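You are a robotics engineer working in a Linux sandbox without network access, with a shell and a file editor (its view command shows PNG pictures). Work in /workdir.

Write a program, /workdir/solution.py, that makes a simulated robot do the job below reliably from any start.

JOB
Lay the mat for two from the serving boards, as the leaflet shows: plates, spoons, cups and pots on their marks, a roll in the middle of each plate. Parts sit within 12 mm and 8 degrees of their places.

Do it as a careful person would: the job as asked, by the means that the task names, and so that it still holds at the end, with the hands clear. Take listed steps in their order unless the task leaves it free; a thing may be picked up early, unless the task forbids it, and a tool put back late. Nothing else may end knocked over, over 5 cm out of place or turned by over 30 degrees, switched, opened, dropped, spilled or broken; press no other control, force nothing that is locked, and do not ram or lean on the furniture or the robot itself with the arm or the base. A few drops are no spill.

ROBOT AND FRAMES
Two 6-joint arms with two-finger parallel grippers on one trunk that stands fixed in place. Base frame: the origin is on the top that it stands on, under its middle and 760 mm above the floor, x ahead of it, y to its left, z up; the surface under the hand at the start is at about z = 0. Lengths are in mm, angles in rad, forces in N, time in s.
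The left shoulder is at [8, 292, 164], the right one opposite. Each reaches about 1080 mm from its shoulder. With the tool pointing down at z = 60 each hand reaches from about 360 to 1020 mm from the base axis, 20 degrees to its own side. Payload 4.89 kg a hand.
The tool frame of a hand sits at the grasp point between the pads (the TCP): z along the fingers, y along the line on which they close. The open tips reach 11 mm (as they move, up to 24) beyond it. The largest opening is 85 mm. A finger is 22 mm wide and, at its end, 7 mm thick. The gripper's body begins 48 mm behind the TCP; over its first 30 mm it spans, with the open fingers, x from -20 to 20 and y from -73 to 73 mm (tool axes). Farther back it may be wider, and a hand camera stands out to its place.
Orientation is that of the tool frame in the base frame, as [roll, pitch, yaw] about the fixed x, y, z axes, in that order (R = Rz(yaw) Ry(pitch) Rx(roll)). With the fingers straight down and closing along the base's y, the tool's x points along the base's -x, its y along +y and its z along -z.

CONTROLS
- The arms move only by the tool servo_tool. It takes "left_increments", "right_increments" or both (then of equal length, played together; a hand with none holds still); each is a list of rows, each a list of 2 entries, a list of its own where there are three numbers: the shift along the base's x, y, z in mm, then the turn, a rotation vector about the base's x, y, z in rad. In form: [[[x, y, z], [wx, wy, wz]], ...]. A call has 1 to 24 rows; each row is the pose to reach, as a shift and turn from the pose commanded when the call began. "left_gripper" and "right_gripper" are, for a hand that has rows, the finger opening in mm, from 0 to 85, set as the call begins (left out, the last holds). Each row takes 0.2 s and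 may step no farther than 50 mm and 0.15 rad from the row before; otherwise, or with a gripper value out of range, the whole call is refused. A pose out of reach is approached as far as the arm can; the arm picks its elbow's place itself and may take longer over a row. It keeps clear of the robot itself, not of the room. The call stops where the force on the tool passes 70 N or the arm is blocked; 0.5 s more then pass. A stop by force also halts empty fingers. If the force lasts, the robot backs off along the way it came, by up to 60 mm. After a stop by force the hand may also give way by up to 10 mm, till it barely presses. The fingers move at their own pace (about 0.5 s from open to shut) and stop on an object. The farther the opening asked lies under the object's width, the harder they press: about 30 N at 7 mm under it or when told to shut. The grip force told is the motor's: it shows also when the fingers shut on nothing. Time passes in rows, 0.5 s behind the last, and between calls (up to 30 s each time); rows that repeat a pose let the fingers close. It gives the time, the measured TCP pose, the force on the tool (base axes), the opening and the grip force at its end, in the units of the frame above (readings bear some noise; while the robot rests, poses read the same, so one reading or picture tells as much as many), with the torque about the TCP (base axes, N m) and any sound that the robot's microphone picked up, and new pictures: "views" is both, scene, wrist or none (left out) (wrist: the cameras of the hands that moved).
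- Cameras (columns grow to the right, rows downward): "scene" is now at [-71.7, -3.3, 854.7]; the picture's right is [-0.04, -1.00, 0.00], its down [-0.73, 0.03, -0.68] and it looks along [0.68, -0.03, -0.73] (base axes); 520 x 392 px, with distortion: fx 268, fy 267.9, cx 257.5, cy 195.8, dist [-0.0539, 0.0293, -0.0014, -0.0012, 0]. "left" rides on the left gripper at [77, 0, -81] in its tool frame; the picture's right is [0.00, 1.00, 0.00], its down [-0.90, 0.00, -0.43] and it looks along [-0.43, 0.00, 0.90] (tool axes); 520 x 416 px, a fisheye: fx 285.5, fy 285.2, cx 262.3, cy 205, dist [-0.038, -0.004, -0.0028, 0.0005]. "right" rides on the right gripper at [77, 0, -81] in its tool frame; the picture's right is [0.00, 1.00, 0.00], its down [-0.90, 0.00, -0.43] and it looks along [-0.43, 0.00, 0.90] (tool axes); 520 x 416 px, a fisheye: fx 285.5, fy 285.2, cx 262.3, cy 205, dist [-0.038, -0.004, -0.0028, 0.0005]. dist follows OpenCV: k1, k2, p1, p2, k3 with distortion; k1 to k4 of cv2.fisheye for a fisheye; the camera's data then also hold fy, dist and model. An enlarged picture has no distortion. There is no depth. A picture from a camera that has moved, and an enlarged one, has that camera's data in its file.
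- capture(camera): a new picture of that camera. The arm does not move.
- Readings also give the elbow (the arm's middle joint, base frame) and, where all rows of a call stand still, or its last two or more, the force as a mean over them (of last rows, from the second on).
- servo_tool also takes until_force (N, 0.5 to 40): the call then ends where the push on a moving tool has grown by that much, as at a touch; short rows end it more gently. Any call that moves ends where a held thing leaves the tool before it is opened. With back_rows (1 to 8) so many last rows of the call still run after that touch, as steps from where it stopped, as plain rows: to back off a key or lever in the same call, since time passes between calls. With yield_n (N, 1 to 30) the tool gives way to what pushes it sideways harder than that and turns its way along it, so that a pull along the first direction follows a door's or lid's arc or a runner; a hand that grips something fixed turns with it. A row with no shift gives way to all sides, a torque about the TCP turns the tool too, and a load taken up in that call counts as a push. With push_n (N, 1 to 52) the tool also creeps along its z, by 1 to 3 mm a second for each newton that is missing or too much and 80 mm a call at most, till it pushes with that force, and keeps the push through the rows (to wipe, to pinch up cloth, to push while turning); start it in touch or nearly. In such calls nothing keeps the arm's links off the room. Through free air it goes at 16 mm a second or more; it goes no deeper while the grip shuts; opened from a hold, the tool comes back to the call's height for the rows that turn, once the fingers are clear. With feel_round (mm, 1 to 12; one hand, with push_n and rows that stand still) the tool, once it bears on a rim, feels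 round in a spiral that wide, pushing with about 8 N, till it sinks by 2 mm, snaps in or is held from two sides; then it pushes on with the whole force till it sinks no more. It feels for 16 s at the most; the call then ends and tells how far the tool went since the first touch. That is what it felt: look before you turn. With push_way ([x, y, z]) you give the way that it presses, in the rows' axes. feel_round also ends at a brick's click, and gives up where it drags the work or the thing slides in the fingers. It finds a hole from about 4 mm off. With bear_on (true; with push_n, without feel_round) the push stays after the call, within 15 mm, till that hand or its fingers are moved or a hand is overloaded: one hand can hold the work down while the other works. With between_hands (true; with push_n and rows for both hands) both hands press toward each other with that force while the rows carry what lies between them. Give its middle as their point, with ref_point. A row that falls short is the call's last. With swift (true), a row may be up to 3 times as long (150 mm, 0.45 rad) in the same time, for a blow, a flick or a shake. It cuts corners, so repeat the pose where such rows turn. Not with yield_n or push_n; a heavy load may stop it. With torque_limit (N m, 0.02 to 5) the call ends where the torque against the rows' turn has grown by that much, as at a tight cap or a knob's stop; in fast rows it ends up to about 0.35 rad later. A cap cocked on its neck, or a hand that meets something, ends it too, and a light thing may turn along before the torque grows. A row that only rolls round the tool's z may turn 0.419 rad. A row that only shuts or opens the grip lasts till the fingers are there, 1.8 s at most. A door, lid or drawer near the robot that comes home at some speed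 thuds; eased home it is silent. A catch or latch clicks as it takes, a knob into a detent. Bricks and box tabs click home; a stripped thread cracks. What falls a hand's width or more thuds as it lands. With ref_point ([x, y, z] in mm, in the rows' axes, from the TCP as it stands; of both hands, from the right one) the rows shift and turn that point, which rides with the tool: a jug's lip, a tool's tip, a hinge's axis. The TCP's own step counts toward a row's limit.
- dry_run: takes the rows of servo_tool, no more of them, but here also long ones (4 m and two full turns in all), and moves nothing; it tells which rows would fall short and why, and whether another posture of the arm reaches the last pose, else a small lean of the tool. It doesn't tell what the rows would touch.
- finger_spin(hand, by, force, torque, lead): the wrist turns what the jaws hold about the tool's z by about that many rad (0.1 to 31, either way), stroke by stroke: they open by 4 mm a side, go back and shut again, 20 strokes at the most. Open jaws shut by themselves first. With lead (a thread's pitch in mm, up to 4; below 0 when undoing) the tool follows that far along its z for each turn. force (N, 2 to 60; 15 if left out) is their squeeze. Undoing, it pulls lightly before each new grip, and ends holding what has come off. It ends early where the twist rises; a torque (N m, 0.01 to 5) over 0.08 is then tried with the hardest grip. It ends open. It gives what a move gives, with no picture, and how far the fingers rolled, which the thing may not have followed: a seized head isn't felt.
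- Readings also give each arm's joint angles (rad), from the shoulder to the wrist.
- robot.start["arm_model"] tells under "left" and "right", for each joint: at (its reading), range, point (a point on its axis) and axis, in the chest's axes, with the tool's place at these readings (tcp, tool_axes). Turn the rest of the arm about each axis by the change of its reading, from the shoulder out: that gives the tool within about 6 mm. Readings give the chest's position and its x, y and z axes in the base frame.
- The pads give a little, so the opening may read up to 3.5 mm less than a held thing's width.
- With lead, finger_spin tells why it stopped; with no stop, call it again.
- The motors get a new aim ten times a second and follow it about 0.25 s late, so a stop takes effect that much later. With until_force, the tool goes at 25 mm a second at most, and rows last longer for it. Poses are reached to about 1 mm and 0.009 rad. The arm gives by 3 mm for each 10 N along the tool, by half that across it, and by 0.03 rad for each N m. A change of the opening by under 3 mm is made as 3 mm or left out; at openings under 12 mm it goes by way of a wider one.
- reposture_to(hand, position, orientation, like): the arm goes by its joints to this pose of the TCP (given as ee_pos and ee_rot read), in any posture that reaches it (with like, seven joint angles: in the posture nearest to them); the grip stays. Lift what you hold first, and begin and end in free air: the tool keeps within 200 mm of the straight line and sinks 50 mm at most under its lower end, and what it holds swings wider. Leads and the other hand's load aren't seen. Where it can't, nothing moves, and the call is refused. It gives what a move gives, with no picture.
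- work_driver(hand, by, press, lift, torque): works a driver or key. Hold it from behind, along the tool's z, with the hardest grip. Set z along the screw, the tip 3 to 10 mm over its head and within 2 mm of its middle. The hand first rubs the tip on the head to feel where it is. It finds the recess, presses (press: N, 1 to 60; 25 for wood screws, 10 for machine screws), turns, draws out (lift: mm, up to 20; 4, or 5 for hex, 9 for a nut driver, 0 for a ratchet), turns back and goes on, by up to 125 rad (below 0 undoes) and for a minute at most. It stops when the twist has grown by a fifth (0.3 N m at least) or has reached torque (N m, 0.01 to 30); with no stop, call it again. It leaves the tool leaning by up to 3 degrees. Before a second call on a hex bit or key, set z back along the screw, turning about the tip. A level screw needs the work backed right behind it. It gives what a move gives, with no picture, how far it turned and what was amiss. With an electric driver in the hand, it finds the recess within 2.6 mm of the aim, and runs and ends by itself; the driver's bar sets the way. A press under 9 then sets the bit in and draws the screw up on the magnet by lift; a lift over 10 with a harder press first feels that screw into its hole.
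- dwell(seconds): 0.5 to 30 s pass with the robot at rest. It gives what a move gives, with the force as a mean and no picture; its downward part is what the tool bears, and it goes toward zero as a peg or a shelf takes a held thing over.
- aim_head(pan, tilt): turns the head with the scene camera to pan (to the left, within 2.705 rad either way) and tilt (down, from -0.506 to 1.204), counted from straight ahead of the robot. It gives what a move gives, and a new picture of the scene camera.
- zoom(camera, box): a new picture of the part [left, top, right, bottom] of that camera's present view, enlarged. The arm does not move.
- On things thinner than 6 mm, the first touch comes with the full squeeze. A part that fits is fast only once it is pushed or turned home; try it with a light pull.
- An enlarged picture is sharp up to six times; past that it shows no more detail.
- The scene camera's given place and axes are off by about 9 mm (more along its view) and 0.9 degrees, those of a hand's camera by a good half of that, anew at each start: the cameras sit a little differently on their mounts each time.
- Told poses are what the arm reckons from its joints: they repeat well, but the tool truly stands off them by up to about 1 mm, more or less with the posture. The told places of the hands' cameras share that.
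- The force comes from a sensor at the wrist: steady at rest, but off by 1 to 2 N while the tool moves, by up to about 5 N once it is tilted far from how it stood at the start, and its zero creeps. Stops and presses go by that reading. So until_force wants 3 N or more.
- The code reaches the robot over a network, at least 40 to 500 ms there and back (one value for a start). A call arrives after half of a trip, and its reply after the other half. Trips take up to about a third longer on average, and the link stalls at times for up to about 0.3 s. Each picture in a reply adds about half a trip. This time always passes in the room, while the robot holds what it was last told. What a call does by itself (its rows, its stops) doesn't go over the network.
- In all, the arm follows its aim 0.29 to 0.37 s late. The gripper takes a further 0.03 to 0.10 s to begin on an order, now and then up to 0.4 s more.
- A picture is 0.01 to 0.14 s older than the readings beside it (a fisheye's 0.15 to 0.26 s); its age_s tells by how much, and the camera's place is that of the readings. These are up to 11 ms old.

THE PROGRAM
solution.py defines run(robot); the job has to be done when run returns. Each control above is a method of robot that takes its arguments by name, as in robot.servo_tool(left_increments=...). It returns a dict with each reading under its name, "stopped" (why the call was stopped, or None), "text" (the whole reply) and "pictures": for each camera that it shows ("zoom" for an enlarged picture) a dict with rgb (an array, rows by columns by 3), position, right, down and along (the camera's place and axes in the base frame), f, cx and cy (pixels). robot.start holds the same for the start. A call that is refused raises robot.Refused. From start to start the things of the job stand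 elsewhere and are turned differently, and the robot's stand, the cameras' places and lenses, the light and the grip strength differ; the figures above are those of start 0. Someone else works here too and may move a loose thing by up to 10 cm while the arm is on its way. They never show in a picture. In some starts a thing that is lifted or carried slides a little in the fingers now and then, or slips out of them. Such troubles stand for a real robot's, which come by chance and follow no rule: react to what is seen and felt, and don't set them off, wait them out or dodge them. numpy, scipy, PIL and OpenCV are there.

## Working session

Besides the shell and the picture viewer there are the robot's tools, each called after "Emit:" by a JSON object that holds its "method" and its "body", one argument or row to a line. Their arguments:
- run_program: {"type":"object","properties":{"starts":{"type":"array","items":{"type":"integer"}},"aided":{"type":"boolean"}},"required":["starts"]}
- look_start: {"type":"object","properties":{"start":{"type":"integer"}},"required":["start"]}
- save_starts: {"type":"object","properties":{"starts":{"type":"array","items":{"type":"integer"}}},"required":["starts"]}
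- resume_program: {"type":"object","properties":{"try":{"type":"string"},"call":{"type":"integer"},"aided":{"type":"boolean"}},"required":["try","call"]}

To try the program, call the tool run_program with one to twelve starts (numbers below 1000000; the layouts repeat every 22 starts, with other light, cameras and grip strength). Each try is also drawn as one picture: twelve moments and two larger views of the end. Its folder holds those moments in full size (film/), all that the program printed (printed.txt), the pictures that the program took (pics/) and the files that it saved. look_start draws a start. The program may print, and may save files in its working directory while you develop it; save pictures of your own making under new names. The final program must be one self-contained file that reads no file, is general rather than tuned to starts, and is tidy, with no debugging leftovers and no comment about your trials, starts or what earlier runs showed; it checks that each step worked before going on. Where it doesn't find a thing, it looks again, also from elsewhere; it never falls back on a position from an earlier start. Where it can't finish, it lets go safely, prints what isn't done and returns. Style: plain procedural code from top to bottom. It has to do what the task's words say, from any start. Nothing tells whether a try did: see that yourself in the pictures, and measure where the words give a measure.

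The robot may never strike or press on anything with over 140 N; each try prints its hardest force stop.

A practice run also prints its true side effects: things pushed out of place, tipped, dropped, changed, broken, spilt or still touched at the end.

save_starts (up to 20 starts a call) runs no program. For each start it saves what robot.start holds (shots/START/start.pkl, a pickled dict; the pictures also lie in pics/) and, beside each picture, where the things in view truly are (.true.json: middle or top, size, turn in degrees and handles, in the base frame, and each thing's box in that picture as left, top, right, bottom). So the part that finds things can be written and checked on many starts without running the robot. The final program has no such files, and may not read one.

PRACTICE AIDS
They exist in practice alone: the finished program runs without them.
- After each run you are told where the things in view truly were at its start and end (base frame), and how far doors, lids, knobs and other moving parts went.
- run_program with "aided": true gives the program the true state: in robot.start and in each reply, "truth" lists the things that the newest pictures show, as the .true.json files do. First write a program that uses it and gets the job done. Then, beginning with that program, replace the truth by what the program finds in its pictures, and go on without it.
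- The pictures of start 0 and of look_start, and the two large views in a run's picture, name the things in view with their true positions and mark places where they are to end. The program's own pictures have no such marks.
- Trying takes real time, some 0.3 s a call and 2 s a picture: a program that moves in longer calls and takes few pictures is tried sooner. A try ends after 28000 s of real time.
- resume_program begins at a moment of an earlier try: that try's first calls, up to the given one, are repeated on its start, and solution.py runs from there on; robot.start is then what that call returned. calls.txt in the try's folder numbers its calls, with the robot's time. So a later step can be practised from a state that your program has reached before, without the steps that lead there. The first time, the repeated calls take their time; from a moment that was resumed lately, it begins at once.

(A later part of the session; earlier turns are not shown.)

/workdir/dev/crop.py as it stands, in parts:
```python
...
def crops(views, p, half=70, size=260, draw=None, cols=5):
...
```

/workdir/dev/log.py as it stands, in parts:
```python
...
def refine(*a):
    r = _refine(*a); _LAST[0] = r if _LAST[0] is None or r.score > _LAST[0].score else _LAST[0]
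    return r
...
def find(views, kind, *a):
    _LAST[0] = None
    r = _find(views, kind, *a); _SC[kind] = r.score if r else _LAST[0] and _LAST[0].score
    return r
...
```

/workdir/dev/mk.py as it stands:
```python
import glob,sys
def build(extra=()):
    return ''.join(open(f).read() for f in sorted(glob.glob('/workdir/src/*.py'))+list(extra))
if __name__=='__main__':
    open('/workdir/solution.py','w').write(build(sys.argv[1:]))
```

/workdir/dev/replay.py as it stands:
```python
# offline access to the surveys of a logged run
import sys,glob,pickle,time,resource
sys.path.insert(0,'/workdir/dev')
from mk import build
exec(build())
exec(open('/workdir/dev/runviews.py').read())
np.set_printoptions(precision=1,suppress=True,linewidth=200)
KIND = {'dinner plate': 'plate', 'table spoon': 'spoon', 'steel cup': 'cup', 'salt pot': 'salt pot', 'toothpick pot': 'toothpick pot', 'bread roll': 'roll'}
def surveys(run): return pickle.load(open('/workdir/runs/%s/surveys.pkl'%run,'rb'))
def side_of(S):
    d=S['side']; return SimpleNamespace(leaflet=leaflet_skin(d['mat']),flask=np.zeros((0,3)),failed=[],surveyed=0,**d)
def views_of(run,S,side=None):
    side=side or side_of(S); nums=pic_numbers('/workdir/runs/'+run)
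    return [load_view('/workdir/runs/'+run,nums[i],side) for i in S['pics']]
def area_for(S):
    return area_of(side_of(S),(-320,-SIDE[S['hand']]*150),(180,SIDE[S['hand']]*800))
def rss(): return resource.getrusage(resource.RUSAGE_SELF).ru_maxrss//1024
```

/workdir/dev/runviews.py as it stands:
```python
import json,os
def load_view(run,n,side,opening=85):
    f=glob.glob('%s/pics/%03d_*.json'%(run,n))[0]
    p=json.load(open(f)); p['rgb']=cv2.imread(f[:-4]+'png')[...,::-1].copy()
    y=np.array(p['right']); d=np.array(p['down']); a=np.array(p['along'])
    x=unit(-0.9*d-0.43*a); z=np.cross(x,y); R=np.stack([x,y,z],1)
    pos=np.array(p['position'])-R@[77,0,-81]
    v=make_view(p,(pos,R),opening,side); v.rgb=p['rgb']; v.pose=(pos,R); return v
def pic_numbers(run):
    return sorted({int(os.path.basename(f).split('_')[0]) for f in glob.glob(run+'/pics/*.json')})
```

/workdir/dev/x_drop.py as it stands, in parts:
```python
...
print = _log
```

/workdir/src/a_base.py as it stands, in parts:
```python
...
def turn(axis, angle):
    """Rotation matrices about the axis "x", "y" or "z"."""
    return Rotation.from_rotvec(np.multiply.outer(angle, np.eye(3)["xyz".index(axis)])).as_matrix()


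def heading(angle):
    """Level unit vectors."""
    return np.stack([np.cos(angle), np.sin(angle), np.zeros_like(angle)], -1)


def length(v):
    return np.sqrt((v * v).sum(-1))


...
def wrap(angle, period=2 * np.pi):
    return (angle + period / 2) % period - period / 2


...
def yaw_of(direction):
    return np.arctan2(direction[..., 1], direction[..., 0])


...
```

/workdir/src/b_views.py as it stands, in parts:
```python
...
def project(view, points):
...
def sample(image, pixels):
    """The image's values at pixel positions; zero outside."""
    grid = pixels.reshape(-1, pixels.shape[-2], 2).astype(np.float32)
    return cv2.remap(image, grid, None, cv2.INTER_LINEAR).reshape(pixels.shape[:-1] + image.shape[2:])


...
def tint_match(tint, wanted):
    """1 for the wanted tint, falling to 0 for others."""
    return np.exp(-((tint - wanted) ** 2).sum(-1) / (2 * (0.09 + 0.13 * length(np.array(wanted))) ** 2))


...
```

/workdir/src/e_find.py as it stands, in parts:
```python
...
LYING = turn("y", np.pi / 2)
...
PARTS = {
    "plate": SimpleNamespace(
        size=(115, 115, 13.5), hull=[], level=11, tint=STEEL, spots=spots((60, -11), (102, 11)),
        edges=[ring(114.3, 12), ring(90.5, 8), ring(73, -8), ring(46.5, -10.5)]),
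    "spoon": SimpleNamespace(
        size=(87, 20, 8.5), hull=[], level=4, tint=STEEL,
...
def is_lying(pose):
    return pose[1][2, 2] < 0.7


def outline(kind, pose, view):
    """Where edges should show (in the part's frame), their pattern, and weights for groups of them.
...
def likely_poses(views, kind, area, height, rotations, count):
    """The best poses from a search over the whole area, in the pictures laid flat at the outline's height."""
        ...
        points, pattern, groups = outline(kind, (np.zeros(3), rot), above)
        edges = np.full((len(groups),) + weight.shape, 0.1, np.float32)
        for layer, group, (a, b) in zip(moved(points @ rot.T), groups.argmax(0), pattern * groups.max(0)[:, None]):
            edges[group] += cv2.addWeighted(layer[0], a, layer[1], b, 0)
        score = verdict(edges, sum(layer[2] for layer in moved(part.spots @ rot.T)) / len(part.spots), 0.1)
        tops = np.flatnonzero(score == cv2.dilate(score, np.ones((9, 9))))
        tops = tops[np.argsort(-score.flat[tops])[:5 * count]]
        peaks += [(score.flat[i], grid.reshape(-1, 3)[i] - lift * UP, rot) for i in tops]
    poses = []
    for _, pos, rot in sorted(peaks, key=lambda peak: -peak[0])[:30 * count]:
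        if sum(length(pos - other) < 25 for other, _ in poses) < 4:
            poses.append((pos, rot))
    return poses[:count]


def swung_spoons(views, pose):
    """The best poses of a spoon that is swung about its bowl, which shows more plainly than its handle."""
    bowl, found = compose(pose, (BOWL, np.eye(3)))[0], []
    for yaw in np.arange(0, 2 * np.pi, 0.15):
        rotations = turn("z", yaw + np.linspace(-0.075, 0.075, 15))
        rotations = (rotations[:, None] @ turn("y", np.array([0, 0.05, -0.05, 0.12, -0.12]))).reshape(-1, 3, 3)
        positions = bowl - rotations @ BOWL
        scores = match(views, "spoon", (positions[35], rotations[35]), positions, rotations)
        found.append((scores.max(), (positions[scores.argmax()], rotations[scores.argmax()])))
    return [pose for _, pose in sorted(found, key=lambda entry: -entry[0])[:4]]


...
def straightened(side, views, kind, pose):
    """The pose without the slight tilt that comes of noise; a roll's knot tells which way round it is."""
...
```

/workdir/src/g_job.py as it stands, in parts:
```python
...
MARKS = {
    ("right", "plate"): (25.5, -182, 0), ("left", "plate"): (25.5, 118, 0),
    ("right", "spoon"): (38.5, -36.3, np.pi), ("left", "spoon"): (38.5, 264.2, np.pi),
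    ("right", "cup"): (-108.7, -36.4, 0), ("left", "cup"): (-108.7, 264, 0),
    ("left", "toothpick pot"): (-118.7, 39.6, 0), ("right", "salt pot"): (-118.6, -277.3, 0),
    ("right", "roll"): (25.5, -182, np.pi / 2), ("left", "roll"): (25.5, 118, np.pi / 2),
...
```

```bash
cd /workdir && cat > dev/t_drop.py <<'E'
# find the dropped parts offline and compare with the truth:  t_drop.py [kinds,...] [runs glob]
import sys,os
exec(open('/workdir/dev/replay.py').read())
from multiprocessing import Pool
cv2.setNumThreads(1)
def cases(pattern):
    out=[]
    for d in sorted(sum((glob.glob('/workdir/runs/'+p) for p in pattern.split(',')),[])):
        run=os.path.basename(d); SS=surveys(run)
        for i,S in enumerate(SS):
            if S.get('final'): out.append((run,i))
    return out
def truths(run,i):
    SS=surveys(run); T={}
    for S in [s for s in SS if s.get('final')]:
        for t in S['truth']:
            if t['name'] in KIND and t['centre'][0]>350 and abs(t['centre'][1]-S['side']['mat'][1])<800:
                T[(t['name'],tuple(np.round(np.array(t['centre'])/8)))]=t
    res={}
    for kind in PARTS:
        L=sorted([t for t in T.values() if KIND[t['name']]==kind],key=lambda t:t['centre'][1])
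        if L: res[kind]=L[0] if SS[i]['hand']=='right' else L[-1]
    return res
def work(a):
    run,i,kinds,n=a; S=surveys(run)[i]; S['pics']=S['pics'][:n]; side=side_of(S); views=views_of(run,S,side); T=truths(run,i); out=[]
    for hand,kind in MARKS:
        if hand!=S['hand'] or kind not in kinds or kind not in T: continue
        t=T[kind]; t0=time.process_time()
        best=[0,None]; r0=refine
        def rf(*a):
            r=r0(*a)
            if r.score>best[0]: best[:]=r.score,r.pose
            return r
        globals()['refine']=rf
        f=find(views,kind,area_for(S),None,[])
        globals()['refine']=r0
        pose=straightened(side,views,kind,f.pose) if f else best[1]
        e=pose[0]-t['centre']; tilt=np.degrees(np.arccos(np.clip(pose[1][2,2],-1,1)))
        bad=not f or length(e)>5 or abs(tilt-t['tilt'])>12
        out.append(('%-3s %s %d %-5s %-8s true %s tilt %3d | %s sc %.2f err %s tilt %.0f  %.0fs'%('BAD' if bad else '',run[9:],i,hand,kind[:8],np.array(t['centre'],int),t['tilt'],'ok  ' if f else 'NONE',f.score if f else best[0],e,tilt,time.process_time()-t0),(run,i,kind,pose if f else None)))
    return out
if __name__=='__main__':
    kinds=sys.argv[1].split(',') if len(sys.argv)>1 else ['spoon','cup','salt pot','toothpick pot','roll']
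    jobs=[(r,i,kinds,int(os.environ.get('N',14))) for r,i in cases(sys.argv[2] if len(sys.argv)>2 else '047_*,048_*')]
    with Pool(2) as p: res=sum(p.map(work,jobs,1),[])
    for line,_ in sorted(res,key=lambda r:r[1][2]):
        if line.startswith('BAD') or not os.environ.get('Q'): print(line)
    print(sum(l.startswith('BAD') for l,_ in res),'bad of',len(res))
    old=pickle.load(open('/workdir/dev/found.pkl','rb')) if os.path.exists('/workdir/dev/found.pkl') else {}
    old.update({r[:3]:r[3] for _,r in res}); pickle.dump(old,open('/workdir/dev/found.pkl','wb'))
E
time OMP_NUM_THREADS=1 python dev/t_drop.py
```

```text
    6 2 right cup      true [652  32  29] tilt  86 | ok   sc 0.34 err [-0.1  1.5  1.3] tilt 90  9s
BAD 6 3 left  cup      true [756 300  32] tilt  86 | ok   sc 0.30 err [-104.1 -266.    -2.6] tilt 90  9s
    10 3 right cup      true [ 857 -289   66] tilt   7 | ok   sc 0.26 err [ 1.3 -2.2 -0.4] tilt 8  4s
    10 4 left  cup      true [608 263  30] tilt  94 | ok   sc 0.21 err [ 0.  -0.7  0.8] tilt 90  9s
    11 2 right cup      true [ 756 -361   31] tilt  85 | ok   sc 0.25 err [0.1 2.9 0.4] tilt 90  11s
BAD 11 3 left  cup      true [780 128  40] tilt  58 | NONE sc 0.17 err [ -57.1 -421.4    5.5] tilt 16  10s
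BAD 12 5 right cup      true [ 645 -116   29] tilt  86 | NONE sc 0.20 err [ 184.6 -309.4   -3. ] tilt 87  10s
BAD 12 6 left  cup      true [919 162  28] tilt  91 | NONE sc 0.16 err [-345.5   37.8    0.3] tilt 90  9s
BAD 13 3 right cup      true [ 750 -259   40] tilt  66 | NONE sc 0.15 err [-188.7  -32.1  -13.1] tilt 91  9s
    13 4 left  cup      true [817 272  43] tilt  11 | ok   sc 0.24 err [-0.5 -1.7  1.2] tilt 7  10s
    14 3 right cup      true [ 800 -202   31] tilt  86 | ok   sc 0.29 err [ 1.2 -1.3  1.1] tilt 90  10s
BAD 14 4 left  cup      true [629 233  29] tilt  86 | NONE sc 0.14 err [274.6 151.6  -3.5] tilt 88  10s
BAD 7 2 right cup      true [ 765 -166   41] tilt  61 | NONE sc 0.15 err [-105.1 -224.8  -12.5] tilt 93  10s
    7 3 left  cup      true [596 198  27] tilt  90 | ok   sc 0.21 err [-3.  -0.1  0.5] tilt 90  9s
    8 2 right cup      true [ 793 -288   31] tilt  85 | ok   sc 0.21 err [-2.1  1.1  0.3] tilt 90  10s
BAD 8 3 left  cup      true [865 157  29] tilt  85 | NONE sc 0.15 err [-334.   101.8    0.6] tilt 93  8s
    9 2 right cup      true [ 802 -179   31] tilt  86 | ok   sc 0.23 err [-0.7 -0.  -0.8] tilt 90  10s
BAD 9 3 left  cup      true [562 248  25] tilt  85 | NONE sc 0.16 err [ 12.3 -46.7   1.8] tilt 90  9s
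    6 2 right roll     true [ 793 -263   27] tilt   0 | ok   sc 0.49 err [-0.6  0.4 -0. ] tilt 0  3s
    6 3 left  roll     true [811 105  27] tilt   0 | ok   sc 0.38 err [ 0.4  1.5 -2.2] tilt 0  3s
    10 3 right roll     true [ 792 -251   27] tilt   0 | ok   sc 0.47 err [ 1.5 -1.5  0.1] tilt 0  4s
    10 4 left  roll     true [847 403  28] tilt   0 | ok   sc 0.55 err [ 0.4 -0.3  1.1] tilt 0  3s
BAD 11 2 right roll     true [ 820 -397   47] tilt  24 | ok   sc 0.28 err [0.6 1.  0.6] tilt 0  3s
BAD 11 3 left  roll     true [829  76  51] tilt   7 | NONE sc 0.15 err [ 4.4 -0.3 -6.4] tilt 28  3s
BAD 12 5 right roll     true [ 800 -197   25] tilt 171 | ok   sc 0.30 err [-0.8 -0.5  4.5] tilt 0  4s
    12 6 left  roll     true [870 311  28] tilt   0 | ok   sc 0.44 err [-1.4 -0.1 -0.4] tilt 0  4s
    13 3 right roll     true [ 796 -429   28] tilt   0 | ok   sc 0.47 err [-1.   0.4  0.5] tilt 0  3s
BAD 13 4 left  roll     true [880 213  23] tilt 171 | ok   sc 0.26 err [-1.8  0.7  5.1] tilt 0  3s
BAD 14 3 right roll     true [ 809 -288   33] tilt 141 | ok   sc 0.20 err [-1.4  0.   3.8] tilt 0  4s
BAD 14 4 left  roll     true [898 301  25] tilt  13 | ok   sc 0.42 err [-1.1 -0.3 -0.4] tilt 0  4s
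    7 2 right roll     true [ 832 -373   28] tilt   0 | ok   sc 0.40 err [-0.4 -1.   0.8] tilt 0  3s
    7 3 left  roll     true [842 358  28] tilt   0 | ok   sc 0.50 err [-1.3 -1.   0.3] tilt 0  3s
    8 2 right roll     true [ 818 -618   28] tilt   0 | ok   sc 0.55 err [-1.1 -1.2  0.2] tilt 0  3s
    8 3 left  roll     true [793 -29  27] tilt   0 | ok   sc 0.46 err [ 0.2 -0.2 -1.8] tilt 0  3s
BAD 9 2 right roll     true [ 748 -238   25] tilt 171 | ok   sc 0.29 err [-1.9 -0.7  4.3] tilt 0  3s
    9 3 left  roll     true [812 179  51] tilt   7 | ok   sc 0.24 err [-0.1  1.   0.5] tilt 0  3s
    6 2 right salt pot true [ 639 -374   26] tilt  90 | ok   sc 0.40 err [-0.1  0.4  1. ] tilt 90  8s
    10 3 right salt pot true [ 669 -304   22] tilt  90 | ok   sc 0.35 err [ 1.8 -3.1  1. ] tilt 90  9s
BAD 11 2 right salt pot true [ 775 -473   26] tilt  90 | ok   sc 0.20 err [-22.5 111.9   2.6] tilt 90  9s
    12 5 right salt pot true [ 830 -422   26] tilt  90 | ok   sc 0.32 err [-1.4 -3.3 -1.5] tilt 90  9s
    13 3 right salt pot true [ 556 -289   18] tilt  90 | ok   sc 0.33 err [-1.2 -0.6  0.6] tilt 90  7s
    14 3 right salt pot true [ 844 -565   26] tilt  90 | ok   sc 0.41 err [-0.3 -1.2  0.4] tilt 90  9s
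    7 2 right salt pot true [ 660 -397   26] tilt  90 | ok   sc 0.32 err [ 0.7 -1.6  0.9] tilt 90  9s
    8 2 right salt pot true [ 758 -517   45] tilt   0 | ok   sc 0.28 err [-1.6 -0.6  0. ] tilt 0  4s
BAD 9 2 right salt pot true [ 721 -477   26] tilt  90 | ok   sc 0.19 err [ 7.6 -1.3  0.7] tilt 90  9s
BAD 6 2 right spoon    true [ 768 -202   26] tilt  10 | ok   sc 0.20 err [-1.1  1.  -8.6] tilt 0  8s
    6 3 left  spoon    true [794 230  12] tilt   0 | ok   sc 0.32 err [ 0.2  0.9 -0.1] tilt 0  8s
    10 3 right spoon    true [776 -81  12] tilt   0 | ok   sc 0.43 err [ 1.7 -1.1 -0.3] tilt 0  5s
BAD 10 4 left  spoon    true [774 252  12] tilt   0 | ok   sc 0.41 err [   2.8 -333.3   -0.5] tilt 0  5s
BAD 11 2 right spoon    true [ 704 -359   25] tilt  14 | ok   sc 0.25 err [-0.8  0.6 -1. ] tilt 0  8s
BAD 11 3 left  spoon    true [712 156  14] tilt 175 | NONE sc 0.12 err [ 206.1 -181.2   -7.1] tilt 5  8s
    12 5 right spoon    true [ 705 -385   16] tilt   0 | ok   sc 0.34 err [ 0.1 -0.7 -2.2] tilt 0  6s
    12 6 left  spoon    true [752 260  12] tilt   0 | ok   sc 0.43 err [-0.5  0.3 -2. ] tilt 0  6s
BAD 13 3 right spoon    true [773 -80  14] tilt 175 | ok   sc 0.38 err [ 0.2  1.3 -4. ] tilt 0  7s
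BAD 13 4 left  spoon    true [762 241  12] tilt   0 | ok   sc 0.41 err [  11.2 -318.8   -6.2] tilt 0  7s
BAD 14 3 right spoon    true [ 716 -304   28] tilt  15 | ok   sc 0.25 err [ 1.6 -1.3 -8.5] tilt 0  6s
    14 4 left  spoon    true [785 240  12] tilt   0 | ok   sc 0.45 err [ 1.   0.1 -0.6] tilt 0  7s
    7 2 right spoon    true [784 -67  12] tilt   0 | ok   sc 0.49 err [ 0.3 -1.3 -0.7] tilt 0  7s
BAD 7 3 left  spoon    true [790 255  10] tilt   1 | ok   sc 0.40 err [  -6.2 -323.2    1. ] tilt 0  8s
    8 2 right spoon    true [ 791 -209   12] tilt   0 | ok   sc 0.25 err [-1.1  0.5 -0.8] tilt 0  5s
BAD 8 3 left  spoon    true [790 133  13] tilt  18 | ok   sc 0.22 err [   1.5 -341.2   -2.2] tilt 0  6s
    9 2 right spoon    true [798 -82  12] tilt   0 | ok   sc 0.44 err [-0.2 -0.5 -0.4] tilt 0  7s
BAD 9 3 left  spoon    true [790 235  13] tilt   2 | ok   sc 0.46 err [   8.3 -317.3   -2.9] tilt 0  6s
BAD 6 3 left  toothpic true [387 226  18] tilt  90 | NONE sc 0.05 err [ 271.5 -189.4   10.2] tilt 94  8s
    10 4 left  toothpic true [680 183  22] tilt  90 | ok   sc 0.31 err [ 0.5 -1.1 -0.1] tilt 90  9s
    11 3 left  toothpic true [712 183  26] tilt  90 | ok   sc 0.21 err [0.8 1.5 0.2] tilt 90  9s
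    12 6 left  toothpic true [813 225  22] tilt  90 | ok   sc 0.27 err [-1.6 -0.4 -0.2] tilt 90  9s
BAD 13 4 left  toothpic true [634  98  39] tilt  57 | ok   sc 0.26 err [-0.1  0.8 -0.4] tilt 90  7s
    14 4 left  toothpic true [679 278  20] tilt  90 | ok   sc 0.23 err [ 0.3 -0.2 -0.5] tilt 90  9s
BAD 7 3 left  toothpic true [863 401  26] tilt  90 | NONE sc 0.17 err [-2.1 -0.6 -0.4] tilt 90  8s
    8 3 left  toothpic true [737 164  27] tilt  88 | ok   sc 0.25 err [-0.7  0.9  0.3] tilt 90  10s
BAD 9 3 left  toothpic true [804 114  24] tilt  90 | NONE sc 0.17 err [-1.8  1.2  1.5] tilt 90  8s
32 bad of 72
real	4m19.175s
user	8m25.578s
sys	0m3.216s
```

```bash
cd /workdir && cat > dev/t_true.py <<'E'
# best pose near the truth for every dropped part -> dev/truepose.pkl, and an overlay sheet
import sys
sys.argv=sys.argv[:1]+sys.argv[1:]
src=open('/workdir/dev/t_drop.py').read().split("if __name__")[0]; exec(src)
exec(open('/workdir/dev/crop.py').read().split("if __name__")[0].split("read())")[1])
def work2(a):
    run,i,kinds=a; S=surveys(run)[i]; side=side_of(S); views=views_of(run,S,side); T=truths(run,i); out=[]
    for hand,kind in MARKS:
        if hand!=S['hand'] or kind not in kinds or kind not in T: continue
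        t=T[kind]; p=np.array(t['centre']); tl=np.radians(t['tilt'])
        if kind in ('spoon','roll'):
            poses=[(p,turn('z',np.radians(t['yaw']))@Rotation.from_rotvec(heading(np.array(a))*tl).as_matrix()) for a in np.arange(0,6.28,0.4)] if tl<2 else [(p,turn('z',np.radians(t['yaw']))@turn('x',np.pi)@Rotation.from_rotvec(heading(np.array(a))*(np.pi-tl)).as_matrix()) for a in np.arange(0,6.28,0.4)]
        else: poses=[(p,turn('z',y)@turn('y',tl)) for y in np.arange(0,6.28,0.2)]
        f=refine(views,kind,poses,(1,1,1,0.05,0.05,0.05))
        im=crops(views,p,100 if kind=='spoon' else 60,160,[(kind,f.pose,(0,255,0))],cols=21)[:,:160*12:]
        im=np.hstack([im[:,k*160:k*160+160] for k in (0,3,6,9)]); cv2.putText(im,'%s %s %.2f'%(run[9:],hand[0],f.score),(3,14),0,0.5,(0,255,255),1)
        out.append(((run,i,kind),f.pose,f.score,t,im))
    return out
if __name__=='__main__':
    kinds=sys.argv[1].split(',')
    with Pool(2) as p: res=sum(p.map(work2,[(r,i,kinds) for r,i in cases('047_*,048_*')],1),[])
    old=pickle.load(open('/workdir/dev/truepose.pkl','rb')) if os.path.exists('/workdir/dev/truepose.pkl') else {}
    for k,pose,sc,t,im in res:
        old[k]=pose; print(k[0][9:],k[1],k[2],'%.2f'%sc,pose[0]-t['centre'],t['tilt'],'%.0f'%np.degrees(np.arccos(pose[1][2,2])))
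    pickle.dump(old,open('/workdir/dev/truepose.pkl','wb'))
    ims=[r[4] for r in res]; ims+=[ims[0]*0]*(len(ims)%2)
    cv2.imwrite('/workdir/v/true.png',np.vstack([np.hstack(ims[k:k+2]) for k in range(0,len(ims),2)]))
E
OMP_NUM_THREADS=1 python dev/t_true.py cup
```

```text
6 2 cup 0.45 [-0.2  1.7  0.7] 86 87
6 3 cup 0.22 [0.2 1.9 0.2] 86 86
10 3 cup 0.27 [ 1.3 -2.3 -0.6] 7 8
10 4 cup 0.28 [-0.3 -1.   0.9] 94 94
11 2 cup 0.30 [0.1 2.9 0.4] 85 85
11 3 cup 0.23 [1.6 0.1 0. ] 58 57
12 5 cup 0.31 [-0.7  0.2 -0.4] 86 87
12 6 cup 0.24 [ 1.2  0.7 -1.5] 91 90
13 3 cup 0.23 [-1.7 -0.3 -0.1] 66 66
13 4 cup 0.24 [-0.3 -1.7  1.2] 11 7
14 3 cup 0.36 [ 1.2 -1.1  0.7] 86 89
14 4 cup 0.21 [-0.1  0.2 -1. ] 86 83
7 2 cup 0.21 [-0.5 -0.3 -1. ] 61 63
7 3 cup 0.27 [-1.5 -0.8  1.4] 90 89
8 2 cup 0.25 [-2.   1.   0.7] 85 86
8 3 cup 0.26 [-0.4  1.2 -0. ] 85 91
9 2 cup 0.27 [-0.6 -0.3 -0.4] 86 88
9 3 cup 0.32 [0. 0. 1.] 85 90
```

View /workdir/v/true.png

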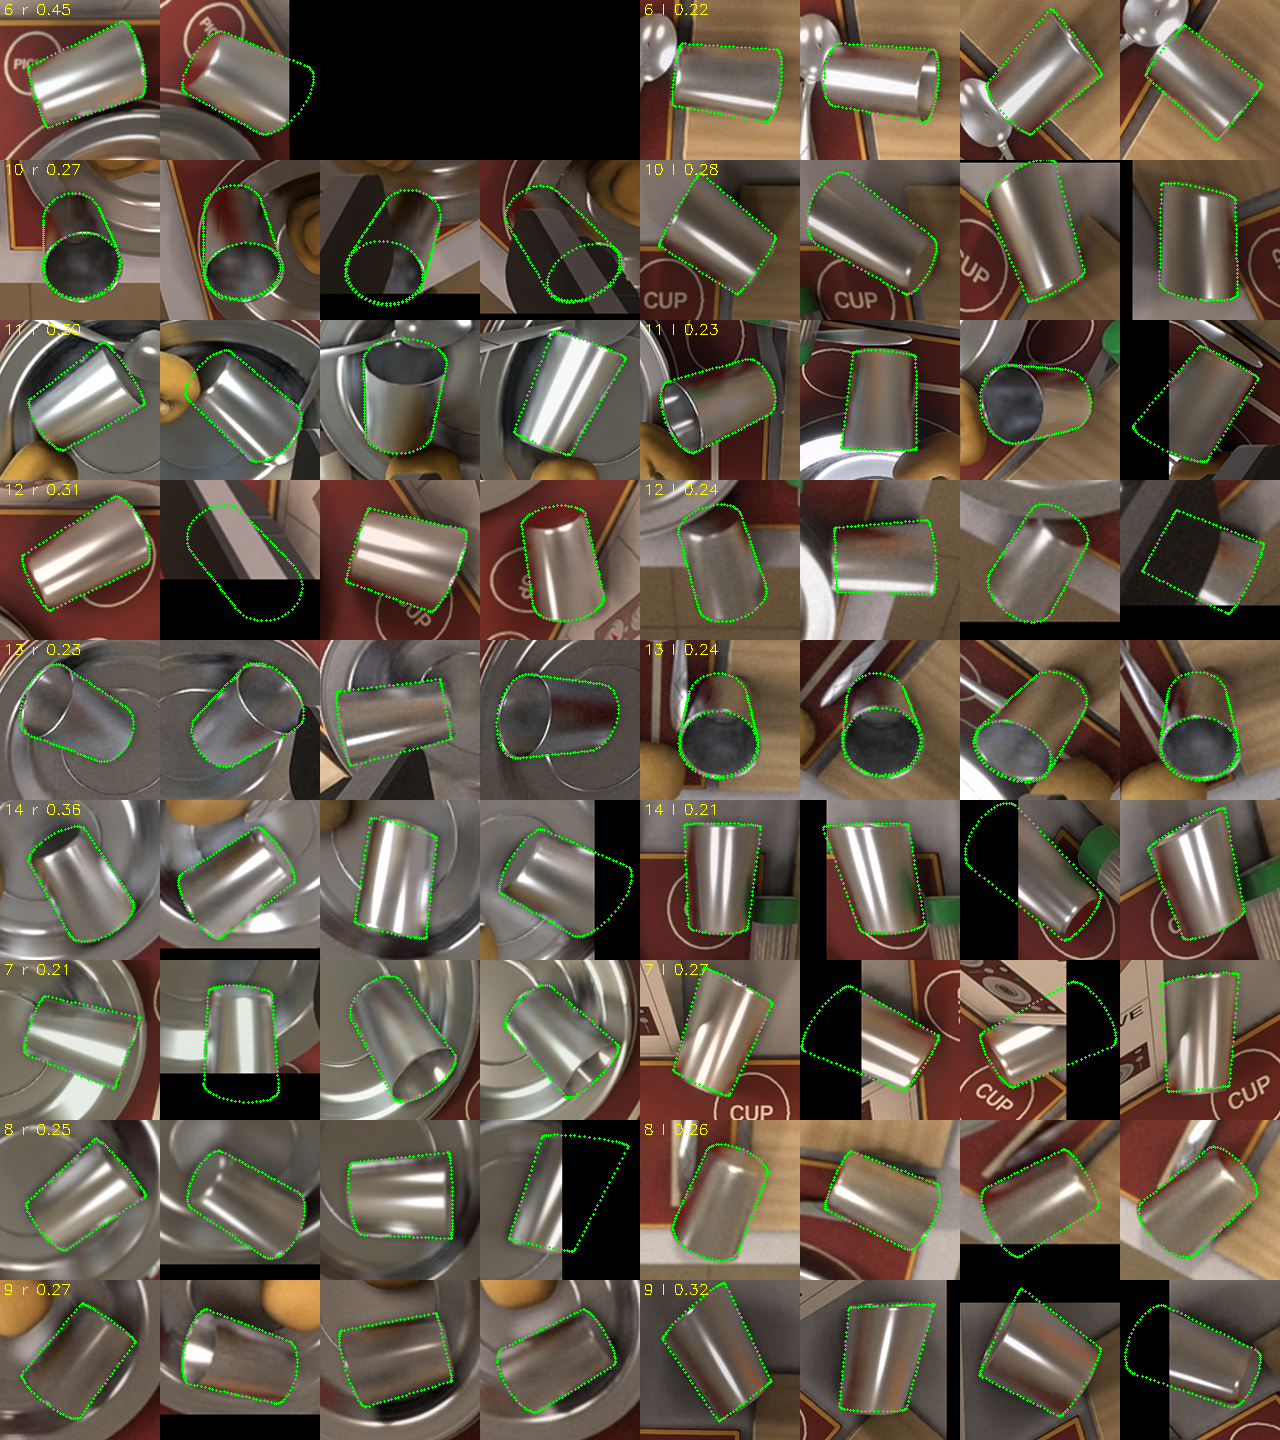

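```bash
cd /workdir && OMP_NUM_THREADS=1 python dev/t_true.py "salt pot,toothpick pot" | cut -c1-70 && cat > dev/t_rank.py <<'E'
import sys
src=open('/workdir/dev/t_drop.py').read().split("if __name__")[0]; exec(src)
TP=pickle.load(open('/workdir/dev/truepose.pkl','rb'))
def work2(k):
    run,i,kind=k; S=surveys(run)[i]; S['pics']=S['pics'][:14]; views=views_of(run,S); tp=TP[k]; size=PARTS[kind].size
    t0=time.process_time()
    poses=likely_poses(views,kind,area_for(S),size[0]+3,turn("z", np.arange(0, 2 * np.pi, 0.17)) @ LYING,600)
    t1=time.process_time()
    near=[(n,int(length((p-tp[0])[:2])),int(np.degrees(abs(wrap(yaw_of(r[:,2])-yaw_of(tp[1][:,2]),np.pi))))) for n,(p,r) in enumerate(poses) if length((p-tp[0])[:2])<22]
    part=PARTS[kind]; sums,counts=0.02,0.15
    for view in views:
        points, pattern, groups = outline(kind, tp, view)
        seen, spots_seen = (sample(view.free, project(view, tp[0] + p @ tp[1].T)) for p in (points, part.spots))
        if seen.mean()<0.15: continue
        field, tints = (sample(image, project(view, tp[0] + p @ tp[1].T)) for image, p in ((view.edges[1], points), (view.tint, part.spots)))
        e=(field*pattern).sum(1); e=1.4*e**3/(length(field)+1e-6)
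        sums=sums+np.r_[groups*seen@e,tint_match(tints,part.tint)@spots_seen]; counts=counts+np.r_[groups@seen,spots_seen.sum()]
    return '%s %d %s %.1fs %s | %s'%(run[9:],i,kind[:4],t1-t0,near[:4],(100*sums/counts).astype(int))
if __name__=='__main__':
    with Pool(2) as p: print('\n'.join(p.map(work2,[k for k in TP if k[2] in sys.argv[1].split(',') and is_lying(TP[k])],1)))
E
OMP_NUM_THREADS=1 python dev/t_rank.py "cup,salt pot,toothpick pot"
```

```text
6 2 salt pot 0.47 [-0.   0.3  1.2] 90 88
6 3 toothpick pot 0.32 [-2.2 -1.1 -1. ] 90 88
10 3 salt pot 0.44 [ 1.5 -2.2 -1.5] 90 93
10 4 toothpick pot 0.41 [ 0.6 -1.1 -0.1] 90 86
11 2 salt pot 0.22 [-1.3  2.1  2.2] 90 79
11 3 toothpick pot 0.24 [0.4 1.6 0.3] 90 89
12 5 salt pot 0.42 [-1.3 -3.3 -1.9] 90 92
12 6 toothpick pot 0.32 [-1.5 -0.4 -0.2] 90 87
13 3 salt pot 0.34 [-1.1 -0.3 -0.4] 90 92
13 4 toothpick pot 0.32 [ 0.3  0.6 -0.5] 57 57
14 3 salt pot 0.49 [-0.3 -1.3  0.2] 90 90
14 4 toothpick pot 0.29 [ 0.5 -0.2 -0.5] 90 87
7 2 salt pot 0.41 [ 0.6 -1.5  0.8] 90 89
7 3 toothpick pot 0.15 [-2.  -0.6 -1. ] 90 89
8 2 salt pot 0.28 [-1.7 -0.6  0. ] 0 1
8 3 toothpick pot 0.29 [-0.7  0.9  0.4] 88 87
9 2 salt pot 0.22 [-0.6  0.   1.8] 90 82
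9 3 toothpick pot 0.13 [-1.7  1.3  1.4] 90 90
Still running in the background as job /tmp/bash_jobs.1000/358255a45206 (pid 8047).
```

```bash
kill -- -$(cat /tmp/bash_jobs.1000/358255a45206/pid); cd /workdir && python - <<'E'
s=open('src/e_find.py').read()
old=s[s.index("    poses = []\n    for _, pos, rot in sorted(peaks"):s.index("def swung_spoons")]
new='''    poses, places = [], np.zeros((0, 3))
    for _, pos, rot in sorted(peaks, key=lambda peak: -peak[0]):
        if len(poses) < count and (length(places - pos) < 25).sum() < 4:
            poses, places = poses + [(pos, rot)], np.vstack([places, pos])
    return poses


'''
open('src/e_find.py','w').write(s.replace(old,new))
E
sed -i 's/@ LYING,600)/@ LYING,300)/' dev/t_rank.py; OMP_NUM_THREADS=1 timeout 500 python dev/t_rank.py "cup,salt pot,toothpick pot"
```

```text
multiprocessing.pool.RemoteTraceback: 
"""
Traceback (most recent call last):
  File "/workdir/dev/t_rank.py", line 18, in work2
    return '%s %d %s %.1fs %s | %s'%(run[9:],i,kind[:4],t1-t0,near[:4],(100*sums/counts).astype(int))
                                                                       ^^^^^^^^^^^^^^^^^^^^^^^^
AttributeError: 'float' object has no attribute 'astype'
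"""

The above exception was the direct cause of the following exception:

Traceback (most recent call last):
  File "/workdir/dev/t_rank.py", line 20, in <module>
    with Pool(2) as p: print('\n'.join(p.map(work2,[k for k in TP if k[2] in sys.argv[1].split(',') and is_lying(TP[k])],1)))
                                       ~~~~~^^^^^^^^^^^^^^^^^^^^^^^^^^^^^^^^^^^^^^^^^^^^^^^^^^^^^^^^^^^^^^^^^^^^^^^^^^^^^^^
AttributeError: 'float' object has no attribute 'astype'
```

```bash
cd /workdir; sed -i 's/(100\*sums\/counts).astype(int)/np.array(100*sums\/counts).astype(int)/' dev/t_rank.py; OMP_NUM_THREADS=1 timeout 500 python dev/t_rank.py "cup,salt pot,toothpick pot"
```

```text
6 2 cup 1.0s [(3, 1, 4), (15, 1, 5), (57, 16, 87), (60, 14, 83)] | [100  83  77  60  82  34  17  32  87]
6 3 cup 0.9s [(198, 20, 79), (202, 20, 88)] | [35 57 34 54 43 21 11 16 78]
10 4 cup 0.9s [(15, 11, 13), (17, 11, 4), (22, 18, 4)] | [13 22 45 76 38 38 31 33 80]
11 2 cup 0.9s [(7, 4, 9), (22, 4, 19), (28, 2, 0), (54, 16, 19)] | [43 42 26 35 51 52 37 19 90]
11 3 cup 0.9s [] | [43 38 49 24 43 38 52 50 77]
12 5 cup 0.9s [(87, 3, 5), (105, 5, 4), (114, 19, 87), (157, 14, 77)] | [37 32 59 44 77 25 26 16 82]
12 6 cup 0.9s [(184, 11, 2), (220, 13, 7)] | [51 25 45 22 14 11 34 42 86]
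13 3 cup 0.9s [(129, 7, 1), (184, 21, 66)] | [34 32 32 40 39 44 31 36 82]
14 3 cup 0.9s [(0, 5, 6), (2, 5, 1), (5, 3, 3), (10, 12, 17)] | [42 43 63 38 41 21 41 34 92]
14 4 cup 0.9s [(44, 20, 81), (60, 6, 5), (113, 6, 4), (200, 4, 8)] | [35 48 33 25 18 21 23 22 78]
7 2 cup 0.9s [(21, 17, 7), (84, 13, 22), (155, 18, 65)] | [25 50 38 39 21 24 29 32 87]
7 3 cup 0.9s [(15, 1, 0), (79, 5, 9), (266, 1, 4)] | [19 49 53 52 81 84 14  1 82]
8 2 cup 0.9s [(1, 3, 0), (5, 10, 0), (8, 16, 5), (9, 15, 4)] | [32 31 54 41 29 58 26 18 84]
8 3 cup 0.9s [(95, 15, 2), (99, 17, 11), (207, 4, 2), (242, 20, 89)] | [45 52 41 35 32 60 36 54 70]
9 2 cup 0.9s [(5, 8, 8), (12, 8, 3), (20, 20, 10), (25, 9, 1)] | [36 50 28 25 33 49 31 31 85]
9 3 cup 0.9s [(17, 18, 70), (19, 18, 60), (25, 14, 80), (44, 16, 85)] | [43 41 66 44 38 24 61 21 84]
6 2 salt 0.8s [(0, 1, 2), (1, 2, 7), (61, 0, 2), (110, 6, 17)] | [55 86 61 26 28 78 81 78 91]
6 3 toot 0.8s [] | 13
10 3 salt 0.8s [(0, 11, 2), (1, 1, 1), (2, 11, 6), (3, 1, 7)] | [66 34 57 53 67 30 64 47 89]
10 4 toot 0.8s [(0, 1, 1), (1, 2, 8), (2, 3, 10), (3, 9, 18)] | [63 62 59 46 70 79 58 30 80]
11 2 salt 0.8s [(38, 13, 11), (44, 10, 1), (135, 11, 8), (140, 14, 3)] | [41 55 31 38 33 79 12 15 80]
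11 3 toot 0.8s [(0, 6, 3), (1, 5, 6), (2, 7, 13), (3, 9, 15)] | [13 52 55 68 39 70 66 23 73]
12 5 salt 0.8s [(0, 1, 2), (1, 1, 7), (2, 1, 2), (3, 1, 7)] | [39 27 51 96 28 44 51 79 90]
12 6 toot 0.8s [(0, 4, 3), (1, 7, 12), (2, 6, 6), (3, 10, 22)] | [56 55 68 46 41 57 86 57 71]
13 3 salt 0.8s [(0, 9, 1), (1, 7, 11), (3, 9, 8), (27, 9, 6)] | [65 23  4 52 52 52 41 74 92]
13 4 toot 0.8s [(0, 8, 7), (1, 8, 2), (2, 8, 16), (3, 13, 12)] | [67 89 53 13 15 73 37 80 95]
14 3 salt 0.8s [(0, 2, 7), (1, 3, 2), (8, 14, 1), (12, 5, 16)] | [42 98 61 81 81 82 30 32 91]
14 4 toot 0.8s [(0, 1, 4), (1, 4, 5), (3, 3, 13), (5, 9, 23)] | [20 62 62 35 39 62 46 37 76]
7 2 salt 0.8s [(0, 3, 2), (1, 3, 7), (4, 10, 2), (15, 11, 12)] | [ 61  81  57  30  21 102  81  80  78]
7 3 toot 0.8s [(0, 7, 2), (1, 8, 12), (2, 12, 21), (3, 14, 31)] | [69 69 61 70 41 49 46 79 38]
8 3 toot 0.8s [(0, 0, 1), (1, 0, 8), (2, 4, 11), (3, 6, 17)] | [25 46 61 74 50 60 54 29 78]
9 2 salt 0.8s [(6, 5, 2), (26, 5, 7), (101, 6, 2), (215, 5, 6)] | [24 56 49 16 16 89 48 57 69]
9 3 toot 0.8s [(0, 5, 4), (1, 8, 14), (2, 6, 5), (3, 14, 15)] | [38 40 47 65 23 38 41 45 53]
```

```bash
cd /workdir; OMP_NUM_THREADS=1 timeout 500 python dev/t_true.py spoon,roll | cut -c1-70; cat dev/t_plan.py | head -40
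```

```text
6 2 spoon 0.24 [-0.2  1.3 -1.1] 10 9
6 2 roll 0.49 [-0.6  0.3 -0.2] 0 3
6 3 spoon 0.31 [0.3 0.9 0. ] 0 1
6 3 roll 0.36 [ 0.4  1.5 -2.1] 0 3
10 3 spoon 0.44 [ 1.6 -1.2 -0.6] 0 3
10 3 roll 0.48 [ 1.4 -1.6  0. ] 0 3
10 4 spoon 0.37 [ 1.  -0.8 -2.3] 0 4
10 4 roll 0.54 [ 0.4 -0.3  0.8] 0 4
11 2 spoon 0.24 [-0.7  0.5 -1. ] 14 10
11 2 roll 0.29 [-0.   0.9 -0.5] 24 34
11 3 spoon 0.22 [1.8 1.2 2.1] 175 175
11 3 roll 0.24 [1.1 1.1 0.4] 7 7
12 5 spoon 0.34 [ 0.2 -0.8 -1.9] 0 1
12 5 roll 0.28 [-1.3 -0.5 -0.4] 171 177
12 6 spoon 0.44 [-0.4  0.3 -1.6] 0 1
12 6 roll 0.44 [-1.2  0.  -0.7] 0 2
13 3 spoon 0.53 [-0.3  1.2  1.2] 175 175
13 3 roll 0.47 [-1.   0.5  0.6] 0 4
13 4 spoon 0.35 [ 0.4  1.4 -0.3] 0 2
13 4 roll 0.21 [-0.6  1.5 -2.2] 171 175
14 3 spoon 0.27 [ 1.2 -1.3  0.3] 15 15
14 3 roll 0.20 [ 2.1 -2.6 -2. ] 141 137
14 4 spoon 0.46 [ 1.2  0.2 -0.6] 0 1
14 4 roll 0.42 [-1.  -0.4 -0.4] 13 6
7 2 spoon 0.50 [ 0.3 -1.4 -1. ] 0 4
7 2 roll 0.40 [-0.2 -1.   0.7] 0 4
7 3 spoon 0.38 [-0.6 -1.3 -1. ] 1 2
7 3 roll 0.51 [-1.4 -0.9  0.2] 0 5
8 2 spoon 0.25 [-1.   0.3 -0.7] 0 3
8 2 roll 0.56 [-1.  -1.2  0.4] 0 4
8 3 spoon 0.04 [ 0.7  0.1 -1.6] 18 7
8 3 roll 0.46 [ 0.1 -0.1 -1.9] 0 2
9 2 spoon 0.45 [-0.1 -0.5 -0.5] 0 5
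9 2 roll 0.28 [-1.9 -0.7 -0.8] 171 178
9 3 spoon 0.32 [0.7 0.8 0.4] 2 2
9 3 roll 0.23 [-0.1  1.1  0.4] 7 3
exec(open('/workdir/dev/simjob.py').read())
for s in [int(a) for a in sys.argv[1:]] or LAY:
    job=make_job(s); print('== start',s,len(job.parts))
    for n in range(25):
        waiting = [key for key in MARKS if not on_mark(job, key) and job.tries[key] < MOST_TRIES and (key[1] != "roll" or on_mark(job, (key[0], "plate")))]
        if not waiting: break
        key=waiting[0]; job.tries[key]+=1
        t0=time.time(); plan=next_move(job,key)
        if plan is None: print('  NO PLAN',key); job.tries[key]=99; continue
        tool=compose(plan.start,plan.grip); tool2=compose(plan.goal,plan.grip)
        job.parts[plan.key]=plan.goal
        print('  %-5s %-13s'%plan.key,'' if on_mark(job,plan.key) else 'PARK','cost %.0f'%plan.cost,plan.start[0].round(),'->',plan.goal[0].round(),'z',tool[1][:,2],tool2[1][:,2],'lift %.0f'%(plan.path[0][0,2]-tool[0][2]),'%.1fs'%(time.time()-t0))
```

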